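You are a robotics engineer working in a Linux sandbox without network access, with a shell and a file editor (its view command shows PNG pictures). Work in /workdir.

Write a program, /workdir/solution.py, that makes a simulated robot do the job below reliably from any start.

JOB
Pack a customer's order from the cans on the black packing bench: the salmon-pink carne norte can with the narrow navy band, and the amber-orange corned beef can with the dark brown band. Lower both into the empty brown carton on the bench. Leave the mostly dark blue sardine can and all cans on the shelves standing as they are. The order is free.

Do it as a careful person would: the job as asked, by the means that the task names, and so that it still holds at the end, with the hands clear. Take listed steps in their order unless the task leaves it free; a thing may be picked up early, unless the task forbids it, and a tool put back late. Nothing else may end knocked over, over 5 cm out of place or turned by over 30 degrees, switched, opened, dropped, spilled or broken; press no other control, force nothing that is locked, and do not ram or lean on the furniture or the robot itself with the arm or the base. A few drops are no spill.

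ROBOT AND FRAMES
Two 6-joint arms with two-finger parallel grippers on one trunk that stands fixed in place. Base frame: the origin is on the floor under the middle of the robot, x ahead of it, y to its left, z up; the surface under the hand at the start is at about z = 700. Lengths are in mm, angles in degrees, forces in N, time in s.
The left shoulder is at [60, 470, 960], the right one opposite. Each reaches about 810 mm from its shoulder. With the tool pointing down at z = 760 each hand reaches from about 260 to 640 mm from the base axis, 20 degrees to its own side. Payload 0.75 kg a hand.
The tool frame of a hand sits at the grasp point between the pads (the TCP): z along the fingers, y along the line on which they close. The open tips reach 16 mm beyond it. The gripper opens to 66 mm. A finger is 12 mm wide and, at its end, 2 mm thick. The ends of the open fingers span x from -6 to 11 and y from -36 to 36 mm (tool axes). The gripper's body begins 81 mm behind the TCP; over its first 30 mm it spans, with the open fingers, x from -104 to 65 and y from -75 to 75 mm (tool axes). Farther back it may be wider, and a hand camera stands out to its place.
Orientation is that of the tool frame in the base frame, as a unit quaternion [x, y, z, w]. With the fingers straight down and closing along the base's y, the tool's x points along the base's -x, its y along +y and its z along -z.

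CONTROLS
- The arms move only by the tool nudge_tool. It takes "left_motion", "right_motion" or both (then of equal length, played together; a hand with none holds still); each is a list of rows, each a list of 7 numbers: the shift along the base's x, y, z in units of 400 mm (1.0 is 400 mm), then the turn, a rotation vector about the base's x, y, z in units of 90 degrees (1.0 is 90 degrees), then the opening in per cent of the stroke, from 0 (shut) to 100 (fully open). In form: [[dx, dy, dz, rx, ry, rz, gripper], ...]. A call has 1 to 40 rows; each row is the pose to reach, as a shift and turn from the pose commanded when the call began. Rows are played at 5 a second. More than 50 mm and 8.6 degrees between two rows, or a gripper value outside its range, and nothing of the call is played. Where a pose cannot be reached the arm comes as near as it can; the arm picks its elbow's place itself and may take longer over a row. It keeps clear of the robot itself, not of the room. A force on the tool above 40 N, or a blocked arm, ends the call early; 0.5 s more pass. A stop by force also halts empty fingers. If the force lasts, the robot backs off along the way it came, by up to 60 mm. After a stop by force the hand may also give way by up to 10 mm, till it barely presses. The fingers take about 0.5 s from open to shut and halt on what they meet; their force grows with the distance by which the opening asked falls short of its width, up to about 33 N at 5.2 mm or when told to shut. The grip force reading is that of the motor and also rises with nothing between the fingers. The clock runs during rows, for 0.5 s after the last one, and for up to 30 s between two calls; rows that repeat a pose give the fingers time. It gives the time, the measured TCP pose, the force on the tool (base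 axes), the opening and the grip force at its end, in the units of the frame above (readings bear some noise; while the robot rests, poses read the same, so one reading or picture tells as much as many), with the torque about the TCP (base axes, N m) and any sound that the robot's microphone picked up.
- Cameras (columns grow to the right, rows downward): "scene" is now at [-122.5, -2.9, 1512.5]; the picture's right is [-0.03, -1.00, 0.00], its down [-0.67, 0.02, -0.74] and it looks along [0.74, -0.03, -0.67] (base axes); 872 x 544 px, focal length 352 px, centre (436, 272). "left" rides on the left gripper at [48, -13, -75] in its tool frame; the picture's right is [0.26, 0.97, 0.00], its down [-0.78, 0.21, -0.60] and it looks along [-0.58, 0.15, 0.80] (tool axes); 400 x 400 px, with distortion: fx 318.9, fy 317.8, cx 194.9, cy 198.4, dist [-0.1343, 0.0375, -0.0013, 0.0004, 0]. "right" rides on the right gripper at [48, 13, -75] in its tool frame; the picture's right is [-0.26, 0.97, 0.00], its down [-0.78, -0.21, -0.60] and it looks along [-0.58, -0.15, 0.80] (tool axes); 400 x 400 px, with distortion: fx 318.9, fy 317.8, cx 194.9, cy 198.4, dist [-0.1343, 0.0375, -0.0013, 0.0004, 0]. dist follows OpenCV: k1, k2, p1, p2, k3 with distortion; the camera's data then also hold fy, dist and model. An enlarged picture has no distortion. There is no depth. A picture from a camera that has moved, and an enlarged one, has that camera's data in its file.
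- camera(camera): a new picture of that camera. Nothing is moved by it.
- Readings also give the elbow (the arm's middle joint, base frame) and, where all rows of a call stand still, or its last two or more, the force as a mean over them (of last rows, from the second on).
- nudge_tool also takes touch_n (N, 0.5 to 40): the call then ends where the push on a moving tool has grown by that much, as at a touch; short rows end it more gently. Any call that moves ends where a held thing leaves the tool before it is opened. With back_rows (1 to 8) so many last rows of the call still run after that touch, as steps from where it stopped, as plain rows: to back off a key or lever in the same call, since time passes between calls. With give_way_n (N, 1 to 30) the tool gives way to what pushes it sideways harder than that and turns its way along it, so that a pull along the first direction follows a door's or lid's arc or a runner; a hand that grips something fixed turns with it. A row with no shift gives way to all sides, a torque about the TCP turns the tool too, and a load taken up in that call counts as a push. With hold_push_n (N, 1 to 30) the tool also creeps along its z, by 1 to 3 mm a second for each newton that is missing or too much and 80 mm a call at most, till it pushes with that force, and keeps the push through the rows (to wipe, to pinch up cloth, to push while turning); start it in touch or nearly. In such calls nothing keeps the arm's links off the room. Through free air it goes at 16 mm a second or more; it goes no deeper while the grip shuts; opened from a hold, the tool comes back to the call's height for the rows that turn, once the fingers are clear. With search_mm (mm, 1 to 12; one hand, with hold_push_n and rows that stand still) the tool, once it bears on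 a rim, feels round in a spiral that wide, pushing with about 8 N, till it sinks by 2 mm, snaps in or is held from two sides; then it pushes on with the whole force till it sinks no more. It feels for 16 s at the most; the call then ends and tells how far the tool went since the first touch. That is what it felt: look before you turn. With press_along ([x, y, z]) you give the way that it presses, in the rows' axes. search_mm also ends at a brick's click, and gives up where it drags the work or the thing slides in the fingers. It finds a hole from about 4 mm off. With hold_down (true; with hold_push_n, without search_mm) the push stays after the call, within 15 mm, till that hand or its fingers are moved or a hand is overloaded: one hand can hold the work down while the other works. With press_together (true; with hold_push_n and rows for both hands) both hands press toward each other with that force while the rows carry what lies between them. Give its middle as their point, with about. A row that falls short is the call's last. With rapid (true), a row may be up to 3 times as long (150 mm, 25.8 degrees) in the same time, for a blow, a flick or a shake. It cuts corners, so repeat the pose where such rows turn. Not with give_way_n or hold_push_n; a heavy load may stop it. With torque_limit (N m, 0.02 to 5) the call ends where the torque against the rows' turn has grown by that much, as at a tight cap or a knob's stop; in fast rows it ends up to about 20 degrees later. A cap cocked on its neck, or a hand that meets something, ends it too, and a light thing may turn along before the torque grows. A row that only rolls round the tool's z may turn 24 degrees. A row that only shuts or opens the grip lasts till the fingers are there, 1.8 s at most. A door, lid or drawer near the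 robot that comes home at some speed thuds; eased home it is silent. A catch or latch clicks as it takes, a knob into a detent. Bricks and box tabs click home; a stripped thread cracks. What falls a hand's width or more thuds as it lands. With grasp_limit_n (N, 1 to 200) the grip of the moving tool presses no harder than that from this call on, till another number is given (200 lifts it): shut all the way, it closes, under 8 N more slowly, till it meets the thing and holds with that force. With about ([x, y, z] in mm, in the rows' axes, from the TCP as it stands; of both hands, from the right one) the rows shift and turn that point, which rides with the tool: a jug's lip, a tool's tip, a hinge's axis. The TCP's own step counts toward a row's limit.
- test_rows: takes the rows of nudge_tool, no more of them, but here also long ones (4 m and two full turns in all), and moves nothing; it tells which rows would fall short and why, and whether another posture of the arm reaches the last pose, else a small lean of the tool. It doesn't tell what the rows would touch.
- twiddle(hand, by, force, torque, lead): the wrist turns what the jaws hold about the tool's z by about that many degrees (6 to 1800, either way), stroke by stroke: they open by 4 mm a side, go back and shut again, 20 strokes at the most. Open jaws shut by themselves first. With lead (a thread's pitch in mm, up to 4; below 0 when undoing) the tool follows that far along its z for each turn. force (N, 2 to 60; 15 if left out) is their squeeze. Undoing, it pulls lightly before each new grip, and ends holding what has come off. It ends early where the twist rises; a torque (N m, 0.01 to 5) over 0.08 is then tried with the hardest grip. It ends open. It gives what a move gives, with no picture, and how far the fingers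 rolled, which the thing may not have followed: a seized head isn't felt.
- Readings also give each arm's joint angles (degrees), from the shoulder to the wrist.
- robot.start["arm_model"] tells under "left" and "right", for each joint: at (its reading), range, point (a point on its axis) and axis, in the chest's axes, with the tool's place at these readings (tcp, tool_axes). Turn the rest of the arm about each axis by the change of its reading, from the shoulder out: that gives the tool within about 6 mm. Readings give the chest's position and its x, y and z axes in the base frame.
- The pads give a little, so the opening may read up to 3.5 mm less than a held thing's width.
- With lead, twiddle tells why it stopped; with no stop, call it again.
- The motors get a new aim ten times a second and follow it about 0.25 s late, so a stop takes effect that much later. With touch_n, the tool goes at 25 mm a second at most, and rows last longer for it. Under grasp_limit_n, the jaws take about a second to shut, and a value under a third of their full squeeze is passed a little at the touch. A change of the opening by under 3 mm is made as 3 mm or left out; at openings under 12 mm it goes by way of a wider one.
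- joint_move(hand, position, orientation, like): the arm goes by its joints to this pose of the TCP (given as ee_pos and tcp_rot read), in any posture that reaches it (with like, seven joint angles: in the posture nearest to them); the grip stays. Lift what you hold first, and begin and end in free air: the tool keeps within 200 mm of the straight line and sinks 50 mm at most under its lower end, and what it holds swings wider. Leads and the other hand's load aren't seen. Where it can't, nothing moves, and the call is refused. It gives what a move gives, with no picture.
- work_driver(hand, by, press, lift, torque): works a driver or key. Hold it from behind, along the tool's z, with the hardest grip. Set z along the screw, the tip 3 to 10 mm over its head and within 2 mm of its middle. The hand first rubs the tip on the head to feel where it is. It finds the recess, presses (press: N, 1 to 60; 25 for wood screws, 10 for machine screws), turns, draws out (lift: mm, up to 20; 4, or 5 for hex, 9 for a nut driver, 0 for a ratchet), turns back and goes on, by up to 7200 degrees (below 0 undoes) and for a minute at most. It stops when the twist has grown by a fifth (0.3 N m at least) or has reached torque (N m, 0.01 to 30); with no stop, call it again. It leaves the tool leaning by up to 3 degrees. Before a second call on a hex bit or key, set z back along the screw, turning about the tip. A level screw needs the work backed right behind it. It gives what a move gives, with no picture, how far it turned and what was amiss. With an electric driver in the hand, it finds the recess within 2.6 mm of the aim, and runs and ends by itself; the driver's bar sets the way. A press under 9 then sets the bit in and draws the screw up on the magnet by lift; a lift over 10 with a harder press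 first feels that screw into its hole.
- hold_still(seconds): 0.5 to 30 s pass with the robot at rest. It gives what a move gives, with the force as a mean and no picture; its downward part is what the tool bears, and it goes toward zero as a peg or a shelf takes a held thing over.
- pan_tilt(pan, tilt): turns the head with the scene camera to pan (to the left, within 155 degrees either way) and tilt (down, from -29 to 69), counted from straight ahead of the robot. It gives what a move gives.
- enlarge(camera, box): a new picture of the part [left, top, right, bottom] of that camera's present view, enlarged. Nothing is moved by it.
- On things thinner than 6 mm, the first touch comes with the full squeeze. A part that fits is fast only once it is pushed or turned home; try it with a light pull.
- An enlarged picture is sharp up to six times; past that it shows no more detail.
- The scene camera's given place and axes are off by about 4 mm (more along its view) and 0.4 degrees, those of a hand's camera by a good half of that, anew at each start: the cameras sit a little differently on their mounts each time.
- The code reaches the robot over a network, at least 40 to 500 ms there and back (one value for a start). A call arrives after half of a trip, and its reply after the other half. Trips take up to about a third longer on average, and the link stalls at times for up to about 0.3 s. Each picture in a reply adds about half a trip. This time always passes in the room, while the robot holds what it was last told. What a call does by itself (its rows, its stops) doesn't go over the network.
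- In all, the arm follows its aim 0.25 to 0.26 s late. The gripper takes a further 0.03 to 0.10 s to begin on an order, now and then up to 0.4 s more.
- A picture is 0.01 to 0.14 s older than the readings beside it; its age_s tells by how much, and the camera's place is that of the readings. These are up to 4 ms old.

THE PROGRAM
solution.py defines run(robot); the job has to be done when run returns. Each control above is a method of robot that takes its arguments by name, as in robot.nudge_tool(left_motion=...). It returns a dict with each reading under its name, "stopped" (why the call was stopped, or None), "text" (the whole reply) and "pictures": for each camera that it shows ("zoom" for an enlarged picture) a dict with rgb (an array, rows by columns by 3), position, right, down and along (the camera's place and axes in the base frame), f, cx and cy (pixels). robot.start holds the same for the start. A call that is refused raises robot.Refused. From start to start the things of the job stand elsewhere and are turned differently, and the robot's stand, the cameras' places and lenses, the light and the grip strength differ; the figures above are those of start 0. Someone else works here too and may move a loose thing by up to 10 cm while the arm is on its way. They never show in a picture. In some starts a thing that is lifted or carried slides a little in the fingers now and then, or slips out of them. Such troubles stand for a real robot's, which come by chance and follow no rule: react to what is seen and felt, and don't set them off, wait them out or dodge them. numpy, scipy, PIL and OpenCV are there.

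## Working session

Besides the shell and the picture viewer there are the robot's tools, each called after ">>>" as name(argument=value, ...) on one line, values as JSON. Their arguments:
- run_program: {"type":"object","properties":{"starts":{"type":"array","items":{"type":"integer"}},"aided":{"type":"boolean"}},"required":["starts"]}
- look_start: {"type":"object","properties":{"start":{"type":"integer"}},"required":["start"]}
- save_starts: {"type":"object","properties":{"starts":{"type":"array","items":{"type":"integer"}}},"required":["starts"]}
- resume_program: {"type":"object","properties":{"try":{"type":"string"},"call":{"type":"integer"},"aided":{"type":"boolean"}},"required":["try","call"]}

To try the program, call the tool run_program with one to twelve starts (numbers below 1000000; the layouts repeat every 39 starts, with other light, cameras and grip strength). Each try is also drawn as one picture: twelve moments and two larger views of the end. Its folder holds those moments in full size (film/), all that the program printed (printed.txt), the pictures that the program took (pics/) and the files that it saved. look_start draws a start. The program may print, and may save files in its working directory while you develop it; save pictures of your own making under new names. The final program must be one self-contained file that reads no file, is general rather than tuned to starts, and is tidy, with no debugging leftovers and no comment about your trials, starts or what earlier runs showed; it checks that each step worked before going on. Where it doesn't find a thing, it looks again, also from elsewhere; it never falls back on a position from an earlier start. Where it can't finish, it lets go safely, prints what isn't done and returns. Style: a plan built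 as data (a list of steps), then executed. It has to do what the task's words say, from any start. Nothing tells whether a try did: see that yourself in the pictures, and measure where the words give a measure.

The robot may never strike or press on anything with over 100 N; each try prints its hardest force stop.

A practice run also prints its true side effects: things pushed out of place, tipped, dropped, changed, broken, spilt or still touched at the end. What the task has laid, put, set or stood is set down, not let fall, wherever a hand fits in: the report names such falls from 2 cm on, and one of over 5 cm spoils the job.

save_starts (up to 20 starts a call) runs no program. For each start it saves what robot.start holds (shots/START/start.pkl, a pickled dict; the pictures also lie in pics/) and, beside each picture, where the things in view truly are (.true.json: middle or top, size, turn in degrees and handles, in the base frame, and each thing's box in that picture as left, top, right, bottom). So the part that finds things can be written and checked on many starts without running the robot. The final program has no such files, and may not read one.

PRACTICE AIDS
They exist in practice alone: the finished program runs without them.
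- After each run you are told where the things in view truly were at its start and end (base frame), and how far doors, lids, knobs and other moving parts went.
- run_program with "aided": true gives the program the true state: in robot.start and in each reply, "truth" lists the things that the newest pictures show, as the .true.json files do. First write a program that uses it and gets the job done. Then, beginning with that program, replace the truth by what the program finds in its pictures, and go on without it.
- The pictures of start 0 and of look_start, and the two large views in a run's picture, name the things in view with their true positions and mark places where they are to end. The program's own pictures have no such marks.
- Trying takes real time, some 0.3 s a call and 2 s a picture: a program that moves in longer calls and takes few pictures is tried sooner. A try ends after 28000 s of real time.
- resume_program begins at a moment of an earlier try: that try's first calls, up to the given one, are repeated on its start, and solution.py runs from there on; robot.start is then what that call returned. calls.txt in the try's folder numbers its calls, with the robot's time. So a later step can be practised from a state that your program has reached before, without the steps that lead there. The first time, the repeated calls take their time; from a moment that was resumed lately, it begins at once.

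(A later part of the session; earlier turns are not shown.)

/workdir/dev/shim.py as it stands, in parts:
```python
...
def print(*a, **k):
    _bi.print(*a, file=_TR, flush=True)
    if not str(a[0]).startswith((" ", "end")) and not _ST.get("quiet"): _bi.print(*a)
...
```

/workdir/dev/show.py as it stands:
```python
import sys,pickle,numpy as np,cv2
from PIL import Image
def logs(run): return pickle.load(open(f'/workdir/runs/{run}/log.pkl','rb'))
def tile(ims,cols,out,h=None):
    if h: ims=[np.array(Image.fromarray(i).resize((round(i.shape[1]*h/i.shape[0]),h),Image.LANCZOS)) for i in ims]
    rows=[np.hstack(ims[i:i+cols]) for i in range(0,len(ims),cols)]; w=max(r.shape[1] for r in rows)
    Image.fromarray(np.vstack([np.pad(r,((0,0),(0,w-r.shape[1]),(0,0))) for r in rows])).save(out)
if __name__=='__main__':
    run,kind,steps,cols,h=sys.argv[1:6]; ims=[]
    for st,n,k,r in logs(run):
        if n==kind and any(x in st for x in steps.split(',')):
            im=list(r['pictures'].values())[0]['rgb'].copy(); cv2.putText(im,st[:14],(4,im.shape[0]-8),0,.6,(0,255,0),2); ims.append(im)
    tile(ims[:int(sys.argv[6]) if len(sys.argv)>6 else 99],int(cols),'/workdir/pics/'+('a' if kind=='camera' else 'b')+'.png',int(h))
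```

```bash
cd /workdir; cut -c1-150 runs/009_start2/trace.txt | head -100
```

```text
survey carne norte can t0
   t4.9 go [ 290.  620. 1080.] az30 l0 r0 err [-0.5 -2.7  4.9] F [ -9.6  -7.6 -10. ] w 65.9/0  
   t9.5 go [ 290. -620. 1080.] az-30 l0 r0 err [-1.7 -0.1  4.8] F [ -8.6   7.6 -10.2] w 65.9/0  
   carton [428.5 -32. ] -0.5 1.29 {'corne': '[ 629. -343.  744.] 0.61', 'sardi': '[536.5 423.5 744. ] 0.49', 'carne': '[514. 219. 744.] 0.61'}
search carne norte can t11
   carton [428.5 -32. ] -0.5 1.29 {'corne': '[ 629. -343.  744.] 0.61', 'sardi': '[536.5 423.5 744. ] 0.49', 'carne': '[514. 219. 744.] 0.61'}
choose_grip carne norte can t11
   grip [514. 221. 771.] az-90 l20 r0 clr 27 cost 23
take_aim carne norte can t11
   t22.7 go [514. 306. 928.] az-90 l20 r0 err [-3.5  5.5 -1.1] F [-19.6   4.   -2.6] w 65.9/0  
   lid score 1.00 d [8.  7.6 3.2] tilt [ 0.3 -1.5]
   calib twist [ 1.  -0.8  0.4] shift [-1.5 -3.  -5.3] tcp [-5.  -5.6 -4.3]
line_up carne norte can t23
   t25.1 go [514. 228. 923.] az-90 l20 r0 err [-1.8 -0.1 -0.7] F [-18.3   8.1  -1.6] w 65.9/0  
   t26.7 go [514. 228. 892.] az-91 l20 r-0 err [ 3.9 -1.7  5.1] F [ 4.2 -1.6  5.7] w 65.9/0  
   t28.0 go [514. 228. 895.] az-91 l20 r1 err [-0.1  0.1 -5.9] F [ 7.6 -3.7  4.7] w 65.9/0  
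   t29.5 go [514. 228. 860.] az-91 l20 r0 err [ 1.9 -1.   4.3] F [ 3.8 -1.8  6.7] w 65.9/0  
   t31.0 go [514. 228. 834.] az-91 l20 r0 err [-0.6  1.1  0.8] F [ 4.5 -3.3  6.1] w 65.9/0  
   t32.3 go [514. 228. 825.] az-91 l20 r1 err [-0.2  1.   0.2] F [ 4.5 -1.6  6.1] w 65.9/0  
   lid score 0.37 d [22.2 -3.6  5. ] tilt [15.6 -8.9]
The carne norte can: it is no longer where it was.
   fingers 100.0 w 65.9/0 [513. 230. 824.] az-90 l20 r0 [1.3 0.7 4.7] 
   t38.0 go [513. 230. 953.] az-90 l20 r0 err [ -4.7   0.6 -25.5] F [-1.6  1.  -9.6] w 65.9/0  
   t43.4 go [ 290.  620. 1080.] az30 l0 r0 err [ 4.7 -3.7 23.4] F [-10.1  -6.7 -10.7] w 65.9/0  
survey carne norte can t43
   carton [428.9 -32. ] -0.5 1.30 {'corne': '[ 629. -343.  744.] 0.61', 'sardi': '[536.5 423.5 744. ] 0.49'}
search carne norte can t45
   t53.7 go [470. 225. 943.] az-30 l-5 r0 err [-0.4  3.8 -2.4] F [-19.4  12.   -4.5] w 65.9/0  
   t58.9 go [ 290.  620. 1080.] az30 l0 r0 err [ 0.6 -2.4 -2.5] F [-1.7 -1.6 -9.1] w 65.9/0  
   head score 0.14 d [-10.5  -3.    0. ]
   carton [428.9 -32. ] -0.5 1.30 {'corne': '[ 629. -343.  744.] 0.61', 'sardi': '[536.5 423.5 744. ] 0.49', 'carne': '[582.6 154.3 744. ] 0.14'}
choose_grip carne norte can t59
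   grip [581. 157. 771.] az-96 l25 r9 clr 8 cost 86
take_aim carne norte can t59
   t66.9 go [569. 262. 928.] az-96 l25 r9 err [-2.7  5.4  2.5] F [-22.6   5.   -3.3] w 65.9/0  
   lid score 0.97 d [10.5  7.1  1.1] tilt [-0.7 -0.9]
   calib twist [ 1.3 -0.9  0.3] shift [-1.1 -2.4 -2.9] tcp [-6.  -4.9 -2. ]
line_up carne norte can t67
   t69.7 go [582. 164. 923.] az-96 l25 r9 err [ 1.3 -0.3 -2.5] F [-27.7  12.3  -3.5] w 65.9/0  
   t71.2 go [582. 164. 890.] az-96 l25 r9 err [ 3.1 -1.6  5.3] F [ 5.8 -2.1  5.6] w 65.9/0  
   t72.7 go [582. 164. 866.] az-96 l25 r9 err [-1.5 -0.3  1. ] F [ 5.8 -2.3  6.1] w 65.9/0  
   t74.2 go [582. 164. 837.] az-96 l25 r9 err [-0.8 -1.2  1.6] F [ 6.4 -1.6  6.4] w 65.9/0  
   t75.5 go [582. 164. 825.] az-96 l26 r9 err [-1.6 -1.  -3.8] F [ 7.5 -3.5  4.4] w 65.9/0  
   lid score 0.97 d [ 5.6  1.3 -1.8] tilt [ 0.5 -0.5]
   calib twist [ 1.5 -1.6  1.4] shift [-5.4 -1.6 -1.9] tcp [-11.6  -5.9  -0.6]
   t77.4 go [582. 164. 825.] az-96 l25 r9 err [-2.8 -0.9 -2.6] F [-24.8   9.6   1.6] w 65.9/0  
   lid score 0.93 d [0.1 0.4 0.5] tilt [ 0.4 -0. ]
   calib twist [ 1.4 -1.6  1.7] shift [-6.2 -1.8 -2.6] tcp [-11.7  -6.4  -1. ]
grasp carne norte can t77
   t79.3 go [581. 157. 820.] az-96 l25 r9 err [1.8 2.4 0.2] F [-25.6  10.9   2.6] w 65.9/0  
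   t80.5 go [581. 157. 807.] az-96 l26 r9 err [ 0.3 -0.5 -0.7] F [-19.4   9.9   3.9] w 65.9/0  
   t81.9 go [581. 157. 793.] az-96 l25 r9 err [ 2.1 -1.6  4.4] F [-0.7  1.4  4.1] w 65.9/0  
   t83.3 go [581. 157. 785.] az-96 l25 r9 err [ 0.2 -0.7  0.2] F [ 6.2 -2.9  5.1] w 65.9/0  
   t84.7 go [581. 157. 772.] az-96 l25 r9 err [-0.6 -0.4  1.6] F [ 6.4 -2.1  6. ] w 65.9/0  
   t85.9 go [581. 157. 771.] az-96 l26 r9 err [-2.3  0.1 -3.3] F [-9.   3.4  3.9] w 65.9/0  
   lid score 0.83 d [ 0.7 -1.2 -0.1] tilt [-0.3  0.2]
   fingers 0.0 w 53.3/33 [579. 157. 767.] az-96 l26 r9 [-0.9  0.2  6.8] 
   lid score 0.67 d [2.5 1.3 2.6] tilt [ 5.1 -1. ]
   lid score 0.73 d [2.4 0.5 2.3] tilt [ 5.3 -0.7]
lift carne norte can t89
   t93.2 go [579. 157. 978.] az-96 l28 r14 err [ -0.3   1.6 -34.8] F [ -1.6   0.3 -11.4] w 53.3/33  
   lid score 0.73 d [ 2.9 -0.4  3.4] tilt [5.5 0.6]
   lid score 0.72 d [ 2.9 -0.4  3.4] tilt [5.5 0.5]
   t95.6 go [579. 159. 978.] az-96 l28 r13 err [ 2.8  0.1 -2. ] F [ 1.2 -0.4 -8.6] w 53.3/33  
carry carne norte can t96
   setdown [451.  28. 771.] az-6 l26 r-0 clr 20 cost 9 rel [24.5 59.8]
   t101.9 go [426.  28. 978.] az-6 l26 r-0 err [ 1.1  1.1 31.6] F [-16.1  27.2 -11.7] w 53.3/33  
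   t103.4 go [426.  28. 978.] az-6 l26 r-0 err [  0.9  -3.9 -21.8] F [ 17.3 -27.6   1.2] w 53.3/33  
   t104.7 go [426.  28. 978.] az-6 l24 r1 err [-1.8  0.7 -2.9] F [ -1.4   1.1 -11.5] w 53.3/33  
   lid score 0.67 d [ 2.5  4.3 -1.1] tilt [-2.8  2.7]
   lid score 0.67 d [ 3.1  4.6 -1.2] tilt [-3.4  2.8]
   head score 0.39 d [-3.4  3.4  0. ]
   calib twist [ 0.8 -0.9  1.7] shift [-7.8 -0.6 -1.7] tcp [-5.1 -3.6 -0.5]
lower carne norte can t105
   t109.8 go [451.  28. 871.] az-6 l26 r-0 err [-3.4  4.9 25.6] F [-13.6  17.7  -1.3] w 53.3/33  
   t111.1 go [451.  28. 871.] az-6 l26 r-0 err [ 2.  -1.  -0.1] F [-16.8  22.   -2.2] w 53.3/33  
   lid score 0.82 d [-1.3  3.   0.9] tilt [-2.6  5.8]
   lid score 0.80 d [-1.3  3.   0.9] tilt [-2.6  5.8]
   head score 0.35 d [-3.4 -1.5  0. ]
   calib twist [ 1.1 -0.4  1.7] shift [-9.5 -1.1 -0.8] tcp [-8.7 -5.1 -0.2]
   t113.8 go [451.  28. 853.] az-6 l25 r-0 err [ 1.7 -3.9  4.4] F [ 1.3 -3.1  3.7] w 53.3/32  
   t115.0 go [451.  28. 856.] az-6 l26 r-1 err [-1.   1.5 -8.3] F [  7.4 -10.8   1. ] w 53.3/33  
   t116.4 go [451.  28. 830.] az-6 l25 r-0 err [ 1.  -0.8  8.2] F [ 2.4 -4.9  4.1] w 53.3/33  
   t117.7 go [451.  28. 820.] az-6 l26 r-1 err [ 0.8 -0.6  0.2] F [ 2.2 -4.5  3.4] w 53.3/33  
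   t118.9 go [451.  28. 802.] az-6 l26 r-1 err [-0.1  0.8  0.3] F [ 2.9 -4.3  3.8] w 53.3/33  
   t120.2 go [451.  28. 784.] az-6 l26 r-1 err [-0.5  1.5 -0.6] F [ 4.3 -5.2  4. ] w 53.3/33  
   t121.5 go [451.  28. 779.] az-6 l26 r-1 err [-2.3  4.1 -4.7] F [-10.3  15.7   4.6] w 53.3/33  
   t122.8 go [451.  28. 772.] az-6 l25 r-0 err [0.3 0.3 1.6] F [-14.2  21.5   3.6] w 53.3/32  
   t124.1 go [451.  28. 769.] az-6 l25 r-0 err [ 1.5 -0.7  4.7] F [-13.3  19.6   7.6] w 52.9/32  
   t125.4 go [451.  28. 768.] az-6 l26 r-0 err [ 2.7 -2.1  4.6] F [-0.1  2.   8.4] w 52.9/32  
   t126.7 go [451.  28. 768.] az-6 l26 r-1 err [ 1.9 -4.1  2.9] F [  9.9 -13.3   8.4] w 52.2/30  
   t128.0 go [451.  28. 769.] az-7 l27 r-1 err [ 0.4 -3.8  1.6] F [ 15.8 -21.8   6.5] w 52.2/30  
   t129.2 go [451.  28. 765.] az-6 l26 r-0 err [-2.5  1.5  4.5] F [-8.5 13.5 10.7] w 52.2/30  
   lid score 0.93 d [-0.6 -3.1  2.4] tilt [ 1.7 -4.6]
   lid score 0.95 d [-0.6 -3.1  2.4] tilt [ 1.7 -4.6]
release carne norte can t129
   fingers 100.0 w 65.9/0 [444.  34. 762.] az-5 l24 r1 [-6.   7.   4.4] 
   t134.0 go [444.  34. 807.] az-5 l24 r1 err [ -4.3   6.3 -25.7] F [  8.4 -13.5  -8.9] w 65.9/0  
   t135.2 go [444.  34. 807.] az-5 l23 r3 err [-0.1  0.7 -0.9] F [-3.   3.9 -8.6] w 65.9/0  
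   lid score 0.98 d [-2.   5.5  1. ] tilt [-0.5  0.1]
```

>>> run_program(starts=[1,3,4,6,7,8,10,11,12,13,14,15], aided=true)

```text
start 1: the program ran to its end; ended at 230 s after 132 calls; force stops 0; side effects: none; picture: runs/010_start1/film.png
truly, at the start (base frame, mm): carne norte can middle [618.0, 235.0, 744.0], turned -118.0 degrees; can carton top [486.0, 24.0, 704.0], turned -90.0 degrees; corned beef can middle [580.0, -245.0, 744.0], turned -80.0 degrees; can carton front flap middle [367.0, 16.0, 833.0], turned to 252.0 degrees (shut 0.0, open 130.0); can carton left flap middle [461.0, 212.0, 833.0], turned to 245.0 degrees (shut 0.0, open 130.0); can carton right flap middle [490.0, -167.0, 838.0], turned to 232.0 degrees (shut 0.0, open 130.0); can carton back flap middle [574.0, 44.0, 835.0], turned to 245.0 degrees (shut 0.0, open 130.0); can carton middle [464.0, 10.0, 786.0], turned -90.0 degrees
truly, at the end (base frame, mm): carne norte can middle [513.0, 80.0, 748.0], turned -23.0 degrees; corned beef can middle [509.0, -38.0, 748.0], turned -137.0 degrees
truly, parts that move: can carton front flap turns from 0 (shut) to 130 (open) degrees: 252 at the start, 252 to 252 on the way, 252 at the end; can carton left flap turns from 0 (shut) to 130 (open) degrees: 245 at the start, 245 to 245 on the way, 245 at the end; can carton right flap turns from 0 (shut) to 130 (open) degrees: 232 at the start, 232 to 232 on the way, 232 at the end; can carton back flap turns from 0 (shut) to 130 (open) degrees: 245 at the start, 245 to 245 on the way, 245 at the end; snack carton front flap turns from 0 (shut) to 130 (open) degrees: 250 at the start, 250 to 250 on the way, 250 at the end; snack carton right flap turns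 from 0 (shut) to 130 (open) degrees: 184 at the start, 184 to 184 on the way, 184 at the end
The corned beef can: it is no longer where it was.

start 3: the program ran to its end; ended at 179 s after 126 calls; force stops 0; side effects: none; picture: runs/010_start3/film.png
truly, at the start (base frame, mm): carne norte can middle [633.0, 283.0, 744.0], turned 124.0 degrees; can carton top [486.0, -76.0, 704.0], turned -90.0 degrees; corned beef can middle [648.0, -320.0, 744.0], turned 38.0 degrees; can carton right flap middle [490.0, -267.0, 838.0], turned to 232.0 degrees (shut 0.0, open 130.0); can carton front flap middle [367.0, -84.0, 833.0], turned to 252.0 degrees (shut 0.0, open 130.0); can carton back flap middle [574.0, -56.0, 835.0], turned to 245.0 degrees (shut 0.0, open 130.0); can carton middle [464.0, -90.0, 786.0], turned -90.0 degrees; can carton left flap middle [461.0, 112.0, 833.0], turned to 245.0 degrees (shut 0.0, open 130.0)
truly, at the end (base frame, mm): carne norte can middle [486.0, -22.0, 748.0], turned 57.0 degrees; can carton top [487.0, -76.0, 704.0], turned -90.0 degrees; corned beef can middle [497.0, -130.0, 748.0], turned 40.0 degrees
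truly, parts that move: can carton right flap turns from 0 (shut) to 130 (open) degrees: 232 at the start, 232 to 232 on the way, 232 at the end; can carton front flap turns from 0 (shut) to 130 (open) degrees: 252 at the start, 252 to 252 on the way, 252 at the end; can carton back flap turns from 0 (shut) to 130 (open) degrees: 245 at the start, 245 to 245.1 on the way, 245.1 at the end; can carton left flap turns from 0 (shut) to 130 (open) degrees: 245 at the start, 245 to 245 on the way, 245 at the end; snack carton front flap turns from 0 (shut) to 130 (open) degrees: 250 at the start, 250 to 250 on the way, 250 at the end; snack carton left flap turns from 0 (shut) to 130 (open) degrees: 250 at the start, 250 to 250 on the way, 250 at the end; snack carton right flap turns from 0 (shut) to 130 (open) degrees: 184 at the start, 184 to 184 on the way, 184 at the end
The carne norte can: it is no longer where it was.

start 4: the program ran to its end; ended at 153 s after 109 calls; force stops 0; side effects: none; picture: runs/010_start4/film.png
truly, at the start (base frame, mm): carne norte can middle [517.0, 317.0, 744.0], turned 32.0 degrees; can carton top [436.0, -26.0, 704.0], turned -90.0 degrees; corned beef can middle [629.0, -335.0, 744.0], turned 100.0 degrees; can carton front flap middle [317.0, -34.0, 833.0], turned to 252.0 degrees (shut 0.0, open 130.0); can carton right flap middle [440.0, -217.0, 838.0], turned to 232.0 degrees (shut 0.0, open 130.0); can carton left flap middle [411.0, 162.0, 833.0], turned to 245.0 degrees (shut 0.0, open 130.0); can carton back flap middle [524.0, -6.0, 835.0], turned to 245.0 degrees (shut 0.0, open 130.0); can carton middle [414.0, -40.0, 786.0], turned -90.0 degrees
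truly, at the end (base frame, mm): carne norte can middle [430.0, 34.0, 748.0], turned -20.0 degrees; can carton top [437.0, -26.0, 704.0], turned -90.0 degrees; corned beef can middle [456.0, -84.0, 748.0], turned 99.0 degrees
truly, parts that move: can carton front flap turns from 0 (shut) to 130 (open) degrees: 252 at the start, 252 to 252 on the way, 252 at the end; can carton right flap turns from 0 (shut) to 130 (open) degrees: 232 at the start, 232 to 232 on the way, 232 at the end; can carton left flap turns from 0 (shut) to 130 (open) degrees: 245 at the start, 245 to 245 on the way, 245 at the end; can carton back flap turns from 0 (shut) to 130 (open) degrees: 245 at the start, 245 to 245 on the way, 245 at the end; snack carton front flap turns from 0 (shut) to 130 (open) degrees: 250 at the start, 250 to 250 on the way, 250 at the end; snack carton left flap turns from 0 (shut) to 130 (open) degrees: 250 at the start, 250 to 250 on the way, 250 at the end; snack carton right flap turns from 0 (shut) to 130 (open) degrees: 184 at the start, 184 to 184 on the way, 184 at the end

start 6: the program ran to its end; ended at 160 s after 125 calls; force stops 0; side effects: none; picture: runs/010_start6/film.png
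truly, at the start (base frame, mm): carne norte can middle [538.0, 215.0, 744.0], turned 168.0 degrees; can carton top [386.0, -26.0, 704.0], turned -90.0 degrees; corned beef can middle [534.0, -288.0, 744.0], turned -87.0 degrees; can carton left flap middle [361.0, 162.0, 833.0], turned to 245.0 degrees (shut 0.0, open 130.0); can carton front flap middle [267.0, -34.0, 833.0], turned to 252.0 degrees (shut 0.0, open 130.0); can carton back flap middle [474.0, -6.0, 835.0], turned to 245.0 degrees (shut 0.0, open 130.0); can carton right flap middle [390.0, -217.0, 838.0], turned to 232.0 degrees (shut 0.0, open 130.0); can carton middle [364.0, -40.0, 786.0], turned -90.0 degrees; corn chip bag middle [698.0, 195.0, 887.0], turned 101.0 degrees; snack carton front flap middle [616.0, 293.0, 792.0], turned to 250.0 degrees (shut 0.0, open 130.0); cheese puff bag middle [681.0, 288.0, 877.0], turned -97.0 degrees; corn chip bag middle [696.0, 205.0, 846.0], turned 90.0 degrees
truly, at the end (base frame, mm): carne norte can middle [381.0, 27.0, 748.0], turned 119.0 degrees; corned beef can middle [399.0, -86.0, 748.0], turned -139.0 degrees
truly, parts that move: can carton left flap turns from 0 (shut) to 130 (open) degrees: 245 at the start, 245 to 245 on the way, 245 at the end; can carton front flap turns from 0 (shut) to 130 (open) degrees: 252 at the start, 252 to 252 on the way, 252 at the end; can carton back flap turns from 0 (shut) to 130 (open) degrees: 245 at the start, 245 to 245 on the way, 245 at the end; can carton right flap turns from 0 (shut) to 130 (open) degrees: 232 at the start, 232 to 232 on the way, 232 at the end; snack carton front flap turns from 0 (shut) to 130 (open) degrees: 250 at the start, 250 to 250 on the way, 250 at the end;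 snack carton right flap turns from 0 (shut) to 130 (open) degrees: 184 at the start, 184 to 184 on the way, 184 at the end
The carne norte can: it is no longer where it was.

start 7: the program ran to its end; ended at 159 s after 125 calls; force stops 0; side effects: none; picture: runs/010_start7/film.png
truly, at the start (base frame, mm): carne norte can middle [492.0, 318.0, 744.0], turned -45.0 degrees; can carton top [386.0, -26.0, 704.0], turned -90.0 degrees; corned beef can middle [570.0, -363.0, 744.0], turned -42.0 degrees; can carton left flap middle [361.0, 162.0, 833.0], turned to 245.0 degrees (shut 0.0, open 130.0); can carton front flap middle [267.0, -34.0, 833.0], turned to 252.0 degrees (shut 0.0, open 130.0); can carton right flap middle [390.0, -217.0, 838.0], turned to 232.0 degrees (shut 0.0, open 130.0); can carton back flap middle [474.0, -6.0, 835.0], turned to 245.0 degrees (shut 0.0, open 130.0); can carton middle [364.0, -40.0, 786.0], turned -90.0 degrees
truly, at the end (base frame, mm): carne norte can middle [384.0, 29.0, 748.0], turned -95.0 degrees; can carton top [387.0, -26.0, 704.0], turned -90.0 degrees; corned beef can middle [405.0, -87.0, 748.0], turned -92.0 degrees
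truly, parts that move: can carton left flap turns from 0 (shut) to 130 (open) degrees: 245 at the start, 245 to 245 on the way, 245 at the end; can carton front flap turns from 0 (shut) to 130 (open) degrees: 252 at the start, 252 to 252 on the way, 252 at the end; can carton right flap turns from 0 (shut) to 130 (open) degrees: 232 at the start, 232 to 232 on the way, 232 at the end; can carton back flap turns from 0 (shut) to 130 (open) degrees: 245 at the start, 245 to 245 on the way, 245 at the end; snack carton front flap turns from 0 (shut) to 130 (open) degrees: 250 at the start, 250 to 250 on the way, 250 at the end; snack carton left flap turns from 0 (shut) to 130 (open) degrees: 250 at the start, 250 to 250 on the way, 250 at the end; snack carton right flap turns from 0 (shut) to 130 (open) degrees: 184 at the start, 184 to 184 on the way, 184 at the end
The corned beef can: it is no longer where it was.

start 8: the program ran to its end; ended at 144 s after 113 calls; force stops 0; side effects: none; picture: runs/010_start8/film.png
truly, at the start (base frame, mm): carne norte can middle [633.0, 309.0, 744.0], turned 140.0 degrees; corned beef can middle [644.0, -322.0, 744.0], turned 29.0 degrees; can carton front flap middle [367.0, -34.0, 833.0], turned to 252.0 degrees (shut 0.0, open 130.0); can carton right flap middle [490.0, -217.0, 838.0], turned to 232.0 degrees (shut 0.0, open 130.0); can carton middle [464.0, -40.0, 786.0], turned -90.0 degrees; can carton back flap middle [574.0, -6.0, 835.0], turned to 245.0 degrees (shut 0.0, open 130.0); can carton left flap middle [461.0, 162.0, 833.0], turned to 245.0 degrees (shut 0.0, open 130.0)
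truly, at the end (base frame, mm): carne norte can middle [497.0, 29.0, 748.0], turned 99.0 degrees; can carton top [487.0, -26.0, 704.0], turned -90.0 degrees; corned beef can middle [496.0, -87.0, 748.0], turned 14.0 degrees
truly, parts that move: can carton front flap turns from 0 (shut) to 130 (open) degrees: 252 at the start, 252 to 252 on the way, 252 at the end; can carton right flap turns from 0 (shut) to 130 (open) degrees: 232 at the start, 232 to 232 on the way, 232 at the end; can carton back flap turns from 0 (shut) to 130 (open) degrees: 245 at the start, 245 to 245 on the way, 245 at the end; can carton left flap turns from 0 (shut) to 130 (open) degrees: 245 at the start, 245 to 245 on the way, 245 at the end; snack carton front flap turns from 0 (shut) to 130 (open) degrees: 250 at the start, 250 to 250 on the way, 250 at the end; snack carton left flap turns from 0 (shut) to 130 (open) degrees: 250 at the start, 250 to 250 on the way, 250 at the end; snack carton right flap turns from 0 (shut) to 130 (open) degrees: 184 at the start, 184 to 184 on the way, 184 at the end

start 10: the program ran to its end; ended at 138 s after 107 calls; force stops 0; side effects: none; picture: runs/010_start10/film.png
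truly, at the start (base frame, mm): carne norte can middle [469.0, 322.0, 744.0], turned -95.0 degrees; can carton top [386.0, -26.0, 704.0], turned -90.0 degrees; corned beef can middle [553.0, -277.0, 744.0], turned -76.0 degrees; can carton left flap middle [361.0, 162.0, 833.0], turned to 245.0 degrees (shut 0.0, open 130.0); can carton front flap middle [267.0, -34.0, 833.0], turned to 252.0 degrees (shut 0.0, open 130.0); can carton right flap middle [390.0, -217.0, 838.0], turned to 232.0 degrees (shut 0.0, open 130.0); can carton back flap middle [474.0, -6.0, 835.0], turned to 245.0 degrees (shut 0.0, open 130.0); can carton middle [364.0, -40.0, 786.0], turned -90.0 degrees
truly, at the end (base frame, mm): carne norte can middle [382.0, 31.0, 748.0], turned -153.0 degrees; can carton top [387.0, -26.0, 704.0], turned -90.0 degrees; corned beef can middle [393.0, -88.0, 748.0], turned -106.0 degrees
truly, parts that move: can carton left flap turns from 0 (shut) to 130 (open) degrees: 245 at the start, 245 to 245 on the way, 245 at the end; can carton front flap turns from 0 (shut) to 130 (open) degrees: 252 at the start, 252 to 252 on the way, 252 at the end; can carton right flap turns from 0 (shut) to 130 (open) degrees: 232 at the start, 232 to 232 on the way, 232 at the end; can carton back flap turns from 0 (shut) to 130 (open) degrees: 245 at the start, 245 to 245 on the way, 245 at the end; snack carton front flap turns from 0 (shut) to 130 (open) degrees: 250 at the start, 250 to 250 on the way, 250 at the end; snack carton left flap turns from 0 (shut) to 130 (open) degrees: 250 at the start, 250 to 250 on the way, 250 at the end; snack carton right flap turns from 0 (shut) to 130 (open) degrees: 184 at the start, 184 to 184 on the way, 184 at the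 end

start 11: the program ran to its end; ended at 204 s after 169 calls; force stops 0; side effects: none; picture: runs/010_start11/film.png
truly, at the start (base frame, mm): carne norte can middle [547.0, 136.0, 744.0], turned 49.0 degrees; can carton top [386.0, -77.0, 704.0], turned -90.0 degrees; corned beef can middle [477.0, -420.0, 744.0], turned 24.0 degrees; can carton left flap middle [361.0, 112.0, 833.0], turned to 245.0 degrees (shut 0.0, open 130.0); can carton front flap middle [267.0, -85.0, 833.0], turned to 252.0 degrees (shut 0.0, open 130.0); can carton right flap middle [390.0, -268.0, 838.0], turned to 232.0 degrees (shut 0.0, open 130.0); can carton back flap middle [474.0, -56.0, 835.0], turned to 245.0 degrees (shut 0.0, open 130.0); can carton middle [364.0, -90.0, 786.0], turned -90.0 degrees
truly, at the end (base frame, mm): carne norte can middle [383.0, -19.0, 748.0], turned 12.0 degrees; can carton top [389.0, -76.0, 704.0], turned -89.0 degrees; corned beef can middle [424.0, -126.0, 748.0], turned 62.0 degrees
truly, parts that move: can carton left flap turns from 0 (shut) to 130 (open) degrees: 245 at the start, 245 to 245.1 on the way, 245.1 at the end; can carton front flap turns from 0 (shut) to 130 (open) degrees: 252 at the start, 252 to 252.1 on the way, 252.1 at the end; can carton right flap turns from 0 (shut) to 130 (open) degrees: 232 at the start, 232 to 232.1 on the way, 232.1 at the end; can carton back flap turns from 0 (shut) to 130 (open) degrees: 245 at the start, 245 to 245.1 on the way, 245.1 at the end; snack carton front flap turns from 0 (shut) to 130 (open) degrees: 250 at the start, 250 to 250 on the way, 250 at the end; snack carton right flap turns from 0 (shut) to 130 (open) degrees: 184 at the start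, 184 to 184 on the way, 184 at the end
The carne norte can: it is no longer where it was.
The corned beef can: something is in its way down.
The corned beef can: something is in its way down.

start 12: the program ran to its end; ended at 196 s after 133 calls; force stops 0; side effects: none; picture: runs/010_start12/film.png
truly, at the start (base frame, mm): carne norte can middle [588.0, 324.0, 744.0], turned 118.0 degrees; can carton top [486.0, -26.0, 704.0], turned -90.0 degrees; corned beef can middle [566.0, -278.0, 744.0], turned 180.0 degrees; can carton left flap middle [461.0, 162.0, 833.0], turned to 245.0 degrees (shut 0.0, open 130.0); can carton front flap middle [367.0, -34.0, 833.0], turned to 252.0 degrees (shut 0.0, open 130.0); can carton right flap middle [490.0, -217.0, 838.0], turned to 232.0 degrees (shut 0.0, open 130.0); can carton back flap middle [574.0, -6.0, 835.0], turned to 245.0 degrees (shut 0.0, open 130.0); can carton middle [464.0, -40.0, 786.0], turned -90.0 degrees
truly, at the end (base frame, mm): carne norte can middle [509.0, 31.0, 748.0], turned 63.0 degrees; corned beef can middle [500.0, -83.0, 748.0], turned 90.0 degrees
truly, parts that move: can carton left flap turns from 0 (shut) to 130 (open) degrees: 245 at the start, 245 to 245 on the way, 245 at the end; can carton front flap turns from 0 (shut) to 130 (open) degrees: 252 at the start, 252 to 252.1 on the way, 252.1 at the end; can carton right flap turns from 0 (shut) to 130 (open) degrees: 232 at the start, 232 to 232.1 on the way, 232.1 at the end; can carton back flap turns from 0 (shut) to 130 (open) degrees: 245 at the start, 245 to 245.1 on the way, 245.1 at the end; snack carton front flap turns from 0 (shut) to 130 (open) degrees: 250 at the start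, 250 to 250 on the way, 250 at the end; snack carton left flap turns from 0 (shut) to 130 (open) degrees: 250 at the start, 250 to 250 on the way, 250 at the end; snack carton right flap turns from 0 (shut) to 130 (open) degrees: 184 at the start, 184 to 184 on the way, 184 at the end
The carne norte can: it is no longer where it was.

start 13: the program ran to its end; ended at 241 s after 154 calls; force stops 0; side effects: can top was dropped, not set down; corned beef can was let fall 9 cm into its place; picture: runs/010_start13/film.png
truly, at the start (base frame, mm): carne norte can middle [581.0, 206.0, 744.0], turned 163.0 degrees; can carton top [436.0, -26.0, 704.0], turned -90.0 degrees; corned beef can middle [549.0, -282.0, 744.0], turned 176.0 degrees; can carton front flap middle [317.0, -34.0, 833.0], turned to 252.0 degrees (shut 0.0, open 130.0); can carton right flap middle [440.0, -217.0, 838.0], turned to 232.0 degrees (shut 0.0, open 130.0); can carton left flap middle [411.0, 162.0, 833.0], turned to 245.0 degrees (shut 0.0, open 130.0); can carton back flap middle [524.0, -6.0, 835.0], turned to 245.0 degrees (shut 0.0, open 130.0); can carton middle [414.0, -40.0, 786.0], turned -90.0 degrees
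truly, at the end (base frame, mm): carne norte can middle [503.0, 242.0, 727.0], turned -47.0 degrees; corned beef can middle [606.0, -296.0, 727.0], turned -101.0 degrees
truly, parts that move: can carton front flap turns from 0 (shut) to 130 (open) degrees: 252 at the start, 252 to 252 on the way, 252 at the end; can carton right flap turns from 0 (shut) to 130 (open) degrees: 232 at the start, 232 to 232 on the way, 232 at the end; can carton left flap turns from 0 (shut) to 130 (open) degrees: 245 at the start, 245 to 245 on the way, 245 at the end; can carton back flap turns from 0 (shut) to 130 (open) degrees: 245 at the start, 245 to 245 on the way, 245 at the end; snack carton front flap turns from 0 (shut) to 130 (open) degrees: 250 at the start, 250 to 250 on the way, 250 at the end; snack carton right flap turns from 0 (shut) to 130 (open) degrees: 184 at the start, 184 to 184 on the way, 184 at the end
The carne norte can: it has slipped out of the fingers.
The carne norte can: it lies.
The carne norte can: it lies.
The carne norte can: it lies.
The carne norte can: it lies.
The carne norte can: it lies.
The corned beef can: it has slipped out of the fingers.
The corned beef can: it lies.
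The corned beef can: it lies.
The corned beef can: it lies.
The corned beef can: it lies.
The corned beef can: it lies.

start 14: the program ran to its end; ended at 151 s after 107 calls; force stops 0; side effects: none; picture: runs/010_start14/film.png
truly, at the start (base frame, mm): carne norte can middle [480.0, 251.0, 744.0], turned 131.0 degrees; can carton top [386.0, -27.0, 704.0], turned -90.0 degrees; corned beef can middle [538.0, -372.0, 744.0], turned 113.0 degrees; can carton right flap middle [390.0, -218.0, 838.0], turned to 232.0 degrees (shut 0.0, open 130.0); can carton front flap middle [267.0, -35.0, 833.0], turned to 252.0 degrees (shut 0.0, open 130.0); can carton left flap middle [361.0, 162.0, 833.0], turned to 245.0 degrees (shut 0.0, open 130.0); can carton back flap middle [474.0, -6.0, 835.0], turned to 245.0 degrees (shut 0.0, open 130.0); can carton middle [364.0, -40.0, 786.0], turned -90.0 degrees
truly, at the end (base frame, mm): carne norte can middle [389.0, 35.0, 748.0], turned 166.0 degrees; can carton top [387.0, -27.0, 704.0], turned -90.0 degrees; corned beef can middle [414.0, -78.0, 748.0], turned 73.0 degrees
truly, parts that move: can carton right flap turns from 0 (shut) to 130 (open) degrees: 232 at the start, 232 to 232 on the way, 232 at the end; can carton front flap turns from 0 (shut) to 130 (open) degrees: 252 at the start, 252 to 252 on the way, 252 at the end; can carton left flap turns from 0 (shut) to 130 (open) degrees: 245 at the start, 245 to 245 on the way, 245 at the end; can carton back flap turns from 0 (shut) to 130 (open) degrees: 245 at the start, 245 to 245 on the way, 245 at the end; snack carton front flap turns from 0 (shut) to 130 (open) degrees: 250 at the start, 250 to 250 on the way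, 250 at the end; snack carton left flap turns from 0 (shut) to 130 (open) degrees: 250 at the start, 250 to 250 on the way, 250 at the end; snack carton right flap turns from 0 (shut) to 130 (open) degrees: 184 at the start, 184 to 184 on the way, 184 at the end

start 15: the program ran to its end; ended at 163 s after 111 calls; force stops 0; side effects: none; picture: runs/010_start15/film.png
truly, at the start (base frame, mm): carne norte can middle [656.0, 187.0, 744.0], turned -142.0 degrees; can carton top [486.0, -77.0, 704.0], turned -90.0 degrees; corned beef can middle [649.0, -352.0, 744.0], turned 4.0 degrees; can carton right flap middle [490.0, -268.0, 838.0], turned to 232.0 degrees (shut 0.0, open 130.0); can carton front flap middle [367.0, -85.0, 833.0], turned to 252.0 degrees (shut 0.0, open 130.0); can carton back flap middle [574.0, -56.0, 835.0], turned to 245.0 degrees (shut 0.0, open 130.0); can carton middle [464.0, -90.0, 786.0], turned -90.0 degrees; can carton left flap middle [461.0, 112.0, 833.0], turned to 245.0 degrees (shut 0.0, open 130.0); marker pen middle [630.0, 600.0, 709.0], turned -65.0 degrees
truly, at the end (base frame, mm): carne norte can middle [494.0, -19.0, 748.0], turned -167.0 degrees; can carton top [487.0, -77.0, 704.0], turned -90.0 degrees; corned beef can middle [490.0, -136.0, 748.0], turned -21.0 degrees
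truly, parts that move: can carton right flap turns from 0 (shut) to 130 (open) degrees: 232 at the start, 232 to 232 on the way, 232 at the end; can carton front flap turns from 0 (shut) to 130 (open) degrees: 252 at the start, 252 to 252 on the way, 252 at the end; can carton back flap turns from 0 (shut) to 130 (open) degrees: 245 at the start, 245 to 245 on the way, 245 at the end; can carton left flap turns from 0 (shut) to 130 (open) degrees: 245 at the start, 245 to 245 on the way, 245 at the end; snack carton front flap turns from 0 (shut) to 130 (open) degrees: 250 at the start, 250 to 250 on the way, 250 at the end; snack carton right flap turns from 0 (shut) to 130 (open) degrees: 184 at the start, 184 to 184 on the way, 184 at the end
```

```bash
cd /workdir; grep -v "^   carton" runs/010_start13/trace.txt | cut -c1-160 | awk '/^grasp/{p=1} /slipped/{print; p=0} p' ; grep "^   carton" runs/010_start13/trace.txt | cut -c1-200 | uniq | sed -n '1,3p;$p'; python - <<'E'
import sys; sys.path[:0]=['/workdir/dev']
from show import *
for st,n,k,r in logs('010_start13'):
    if n=='nudge_tool' and r['stopped']: print(st,r['text'][:900])
E
```

```text
grasp carne norte can t31
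   t32.8 go [584. 206. 819.] az-65 l24 r0 err [ 0.1  2.4 -0.4] F [-19.2   7.8   1.8] w 66.0/0  
   t34.0 go [584. 206. 806.] az-65 l25 r0 err [-0.5  0.8  0.8] F [-11.4   4.7   4.3] w 66.0/0  
   t35.1 go [584. 206. 794.] az-65 l24 r0 err [-0.2  0.6 -0.6] F [-14.9   6.4   4.9] w 66.0/0  
   t36.4 go [584. 206. 780.] az-65 l24 r0 err [-0.  -0.2 -0.3] F [-13.    6.1   4.5] w 66.0/0  
   t37.6 go [584. 206. 771.] az-65 l24 r0 err [ 0.7 -1.1  1.8] F [-8.6  2.9  6.4] w 66.0/0  
   lid score 0.85 d [ 0.9  0.  -0.8] tilt [-0.3  0.8]
   fingers 0.0 w 52.1/33 [585. 204. 773.] az-65 l24 r0 [-14.2   4.5   5.5] 
   lid score 0.85 d [ 2.8  0.5 -0.6] tilt [0.3 1. ]
   lid score 0.83 d [ 2.8  0.6 -0.5] tilt [0.3 1. ]
lift carne norte can t40
   t43.7 go [585. 204. 978.] az-65 l24 r0 err [  -1.8    0.9 -101.8] F [-0.4 -0.3 -0.4] w 0.0/26  stopped in row 9 (left hand): the held thing left the tool; th
The carne norte can: it has slipped out of the fingers.
grasp corned beef can t125
   t126.7 go [ 551. -283.  822.] az85 l20 r0 err [-4.2  0.1 -2.6] F [-11.4  -4.4   3.6] w 66.0/0  
   t127.9 go [ 551. -283.  818.] az85 l20 r1 err [-1.5  0.8 -1.6] F [-20.9  -5.1   2.1] w 66.0/0  
   t129.1 go [ 551. -283.  803.] az85 l20 r1 err [-0.9  0.1 -0. ] F [-16.1  -4.5   3.5] w 66.0/0  
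   t130.2 go [ 551. -283.  790.] az85 l20 r1 err [ 0.9 -0.3  1.5] F [-11.   -2.5   4.9] w 66.0/0  
   t131.4 go [ 551. -283.  779.] az85 l20 r1 err [3.2 0.  3.1] F [5.3 0.6 5.4] w 66.0/0  
   t132.5 go [ 551. -283.  771.] az85 l20 r0 err [ 0.3 -0.6  0.1] F [7.  1.2 5.2] w 66.0/0  
   lid score 0.90 d [-0.4  1.1  0. ] tilt [-0.5 -0.9]
   fingers 0.0 w 52.4/33 [ 551. -284.  771.] az85 l20 r0 [ 5.6 -0.2  7.4] 
   lid score 0.95 d [0.8 0.4 0.3] tilt [-1.  -0.5]
   lid score 0.95 d [0.8 0.5 0.2] tilt [-1.  -0.6]
lift corned beef can t135
   t138.9 go [ 551. -284.  978.] az85 l20 r0 err [ -4.1   0.3 -72.1] F [2.7 0.2 0.1] w 0.0/24  stopped in row 11 (right hand): the held thing left the tool; the
The corned beef can: it has slipped out of the fingers.
   carton [440.4 -30.1] -0.6 1.26 {'corne': '[ 551. -281.  744.] 0.56', 'carne': '[585.  203.5 744. ] 0.66', 'sardi': '[553.5 428.  744. ] 0.52'}
   carton [438.5 -32. ] -0.2 1.26 {'corne': '[ 551.  -281.5  744. ] 0.55', 'carne': '[506.  239.5 726.5] lying 0.57', 'sardi': '[553.5 428.  744. ] 0.52'}
   carton [438.5 -32. ] -0.4 1.26 {'corne': '[ 551.  -281.5  744. ] 0.55', 'carne': '[506.  239.5 726.5] lying 0.57', 'sardi': '[553.5 428.  744. ] 0.52'}
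   carton [438.5 -31.6] -0.2 1.25 {'carne': '[506.  239.5 726.5] lying 0.57', 'sardi': '[553.5 428.  744. ] 0.52', 'corne': '[ 611.  -296.5  726.5] lying 0.23'}
lift carne norte can clock: 43.7
left_ee_pos: [584.8, 207.7, 882.0]
left_tcp_rot: [0.508, 0.835, -0.129, 0.164]
left_ft_force: [-0.4, -0.3, -0.4]
left_moment: [-0.12, -0.04, 0.02]
left_gripper_width: 0.0
left_gripper_force: 25.6
left_joint angles: [20.5, 40.9, 0.0, 65.2, 20.9, 59.2, -50.6]
left_elbow: [286.0, 385.1, 1148.0]
right_ee_pos: [288.2, -620.5, 1086.0]
right_tcp_rot: [0.257, 0.966, 0.007, 0.004]
right_ft_force: [-1.5, 1.6, -1.5]
right_moment: [-0.24, -0.25, -0.02]
right_gripper_width: 66.0
right_gripper_force: 0.1
right_joint angles: [-34.1, -16.2, 0.0, 102.2, 0.9, 93.9, -4.2]
right_elbow: [38.0, -455.0, 1265.0]
left joints allow a turn about the tool's z of: [120.0, -220.0]
chest position: [-0.0, -0.0, 960.1]
chest axes: [[1.0, 0.0, 0.0], [0.0, 1.0, 0.0], [0.0, 0.0, 1.0]]
head pan, tilt: [0.1, 48.1]
stopped in row 9 (left hand): the held thing left the tool; the commanded pose is now the measured o
lift corned beef can clock: 138.9
left_ee_pos: [300.0, 624.8, 1110.4]
left_tcp_rot: [-0.273, 0.962, 0.018, 0.018]
left_ft_force: [0.7, 0.7, 1.5]
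left_moment: [-0.1, 0.13, -0.05]
left_gripper_width: 66.0
left_gripper_force: 0.1
left_joint angles: [-31.8, -15.0, 0.0, 96.4, -1.4, 96.0, -0.4]
left_elbow: [42.9, 458.9, 1265.0]
right_ee_pos: [544.3, -281.2, 901.8]
right_tcp_rot: [-0.673, 0.722, 0.122, 0.103]
right_ft_force: [2.7, 0.2, 0.1]
right_moment: [-0.02, 0.28, 0.07]
right_gripper_width: 0.0
right_gripper_force: 23.9
right_joint angles: [14.5, 33.7, 0.0, 72.8, 19.0, 70.7, -77.4]
right_elbow: [269.0, -416.1, 1176.1]
right joints allow a turn about the tool's z of: [250.0, -90.0]
chest position: [-0.0, -0.0, 960.1]
chest axes: [[1.0, 0.0, 0.0], [0.0, 1.0, 0.0], [0.0, 0.0, 1.0]]
head pan, tilt: [0.1, 48.1]
stopped in row 11 (right hand): the held thing left the tool; the commanded pose is now the measured one
```

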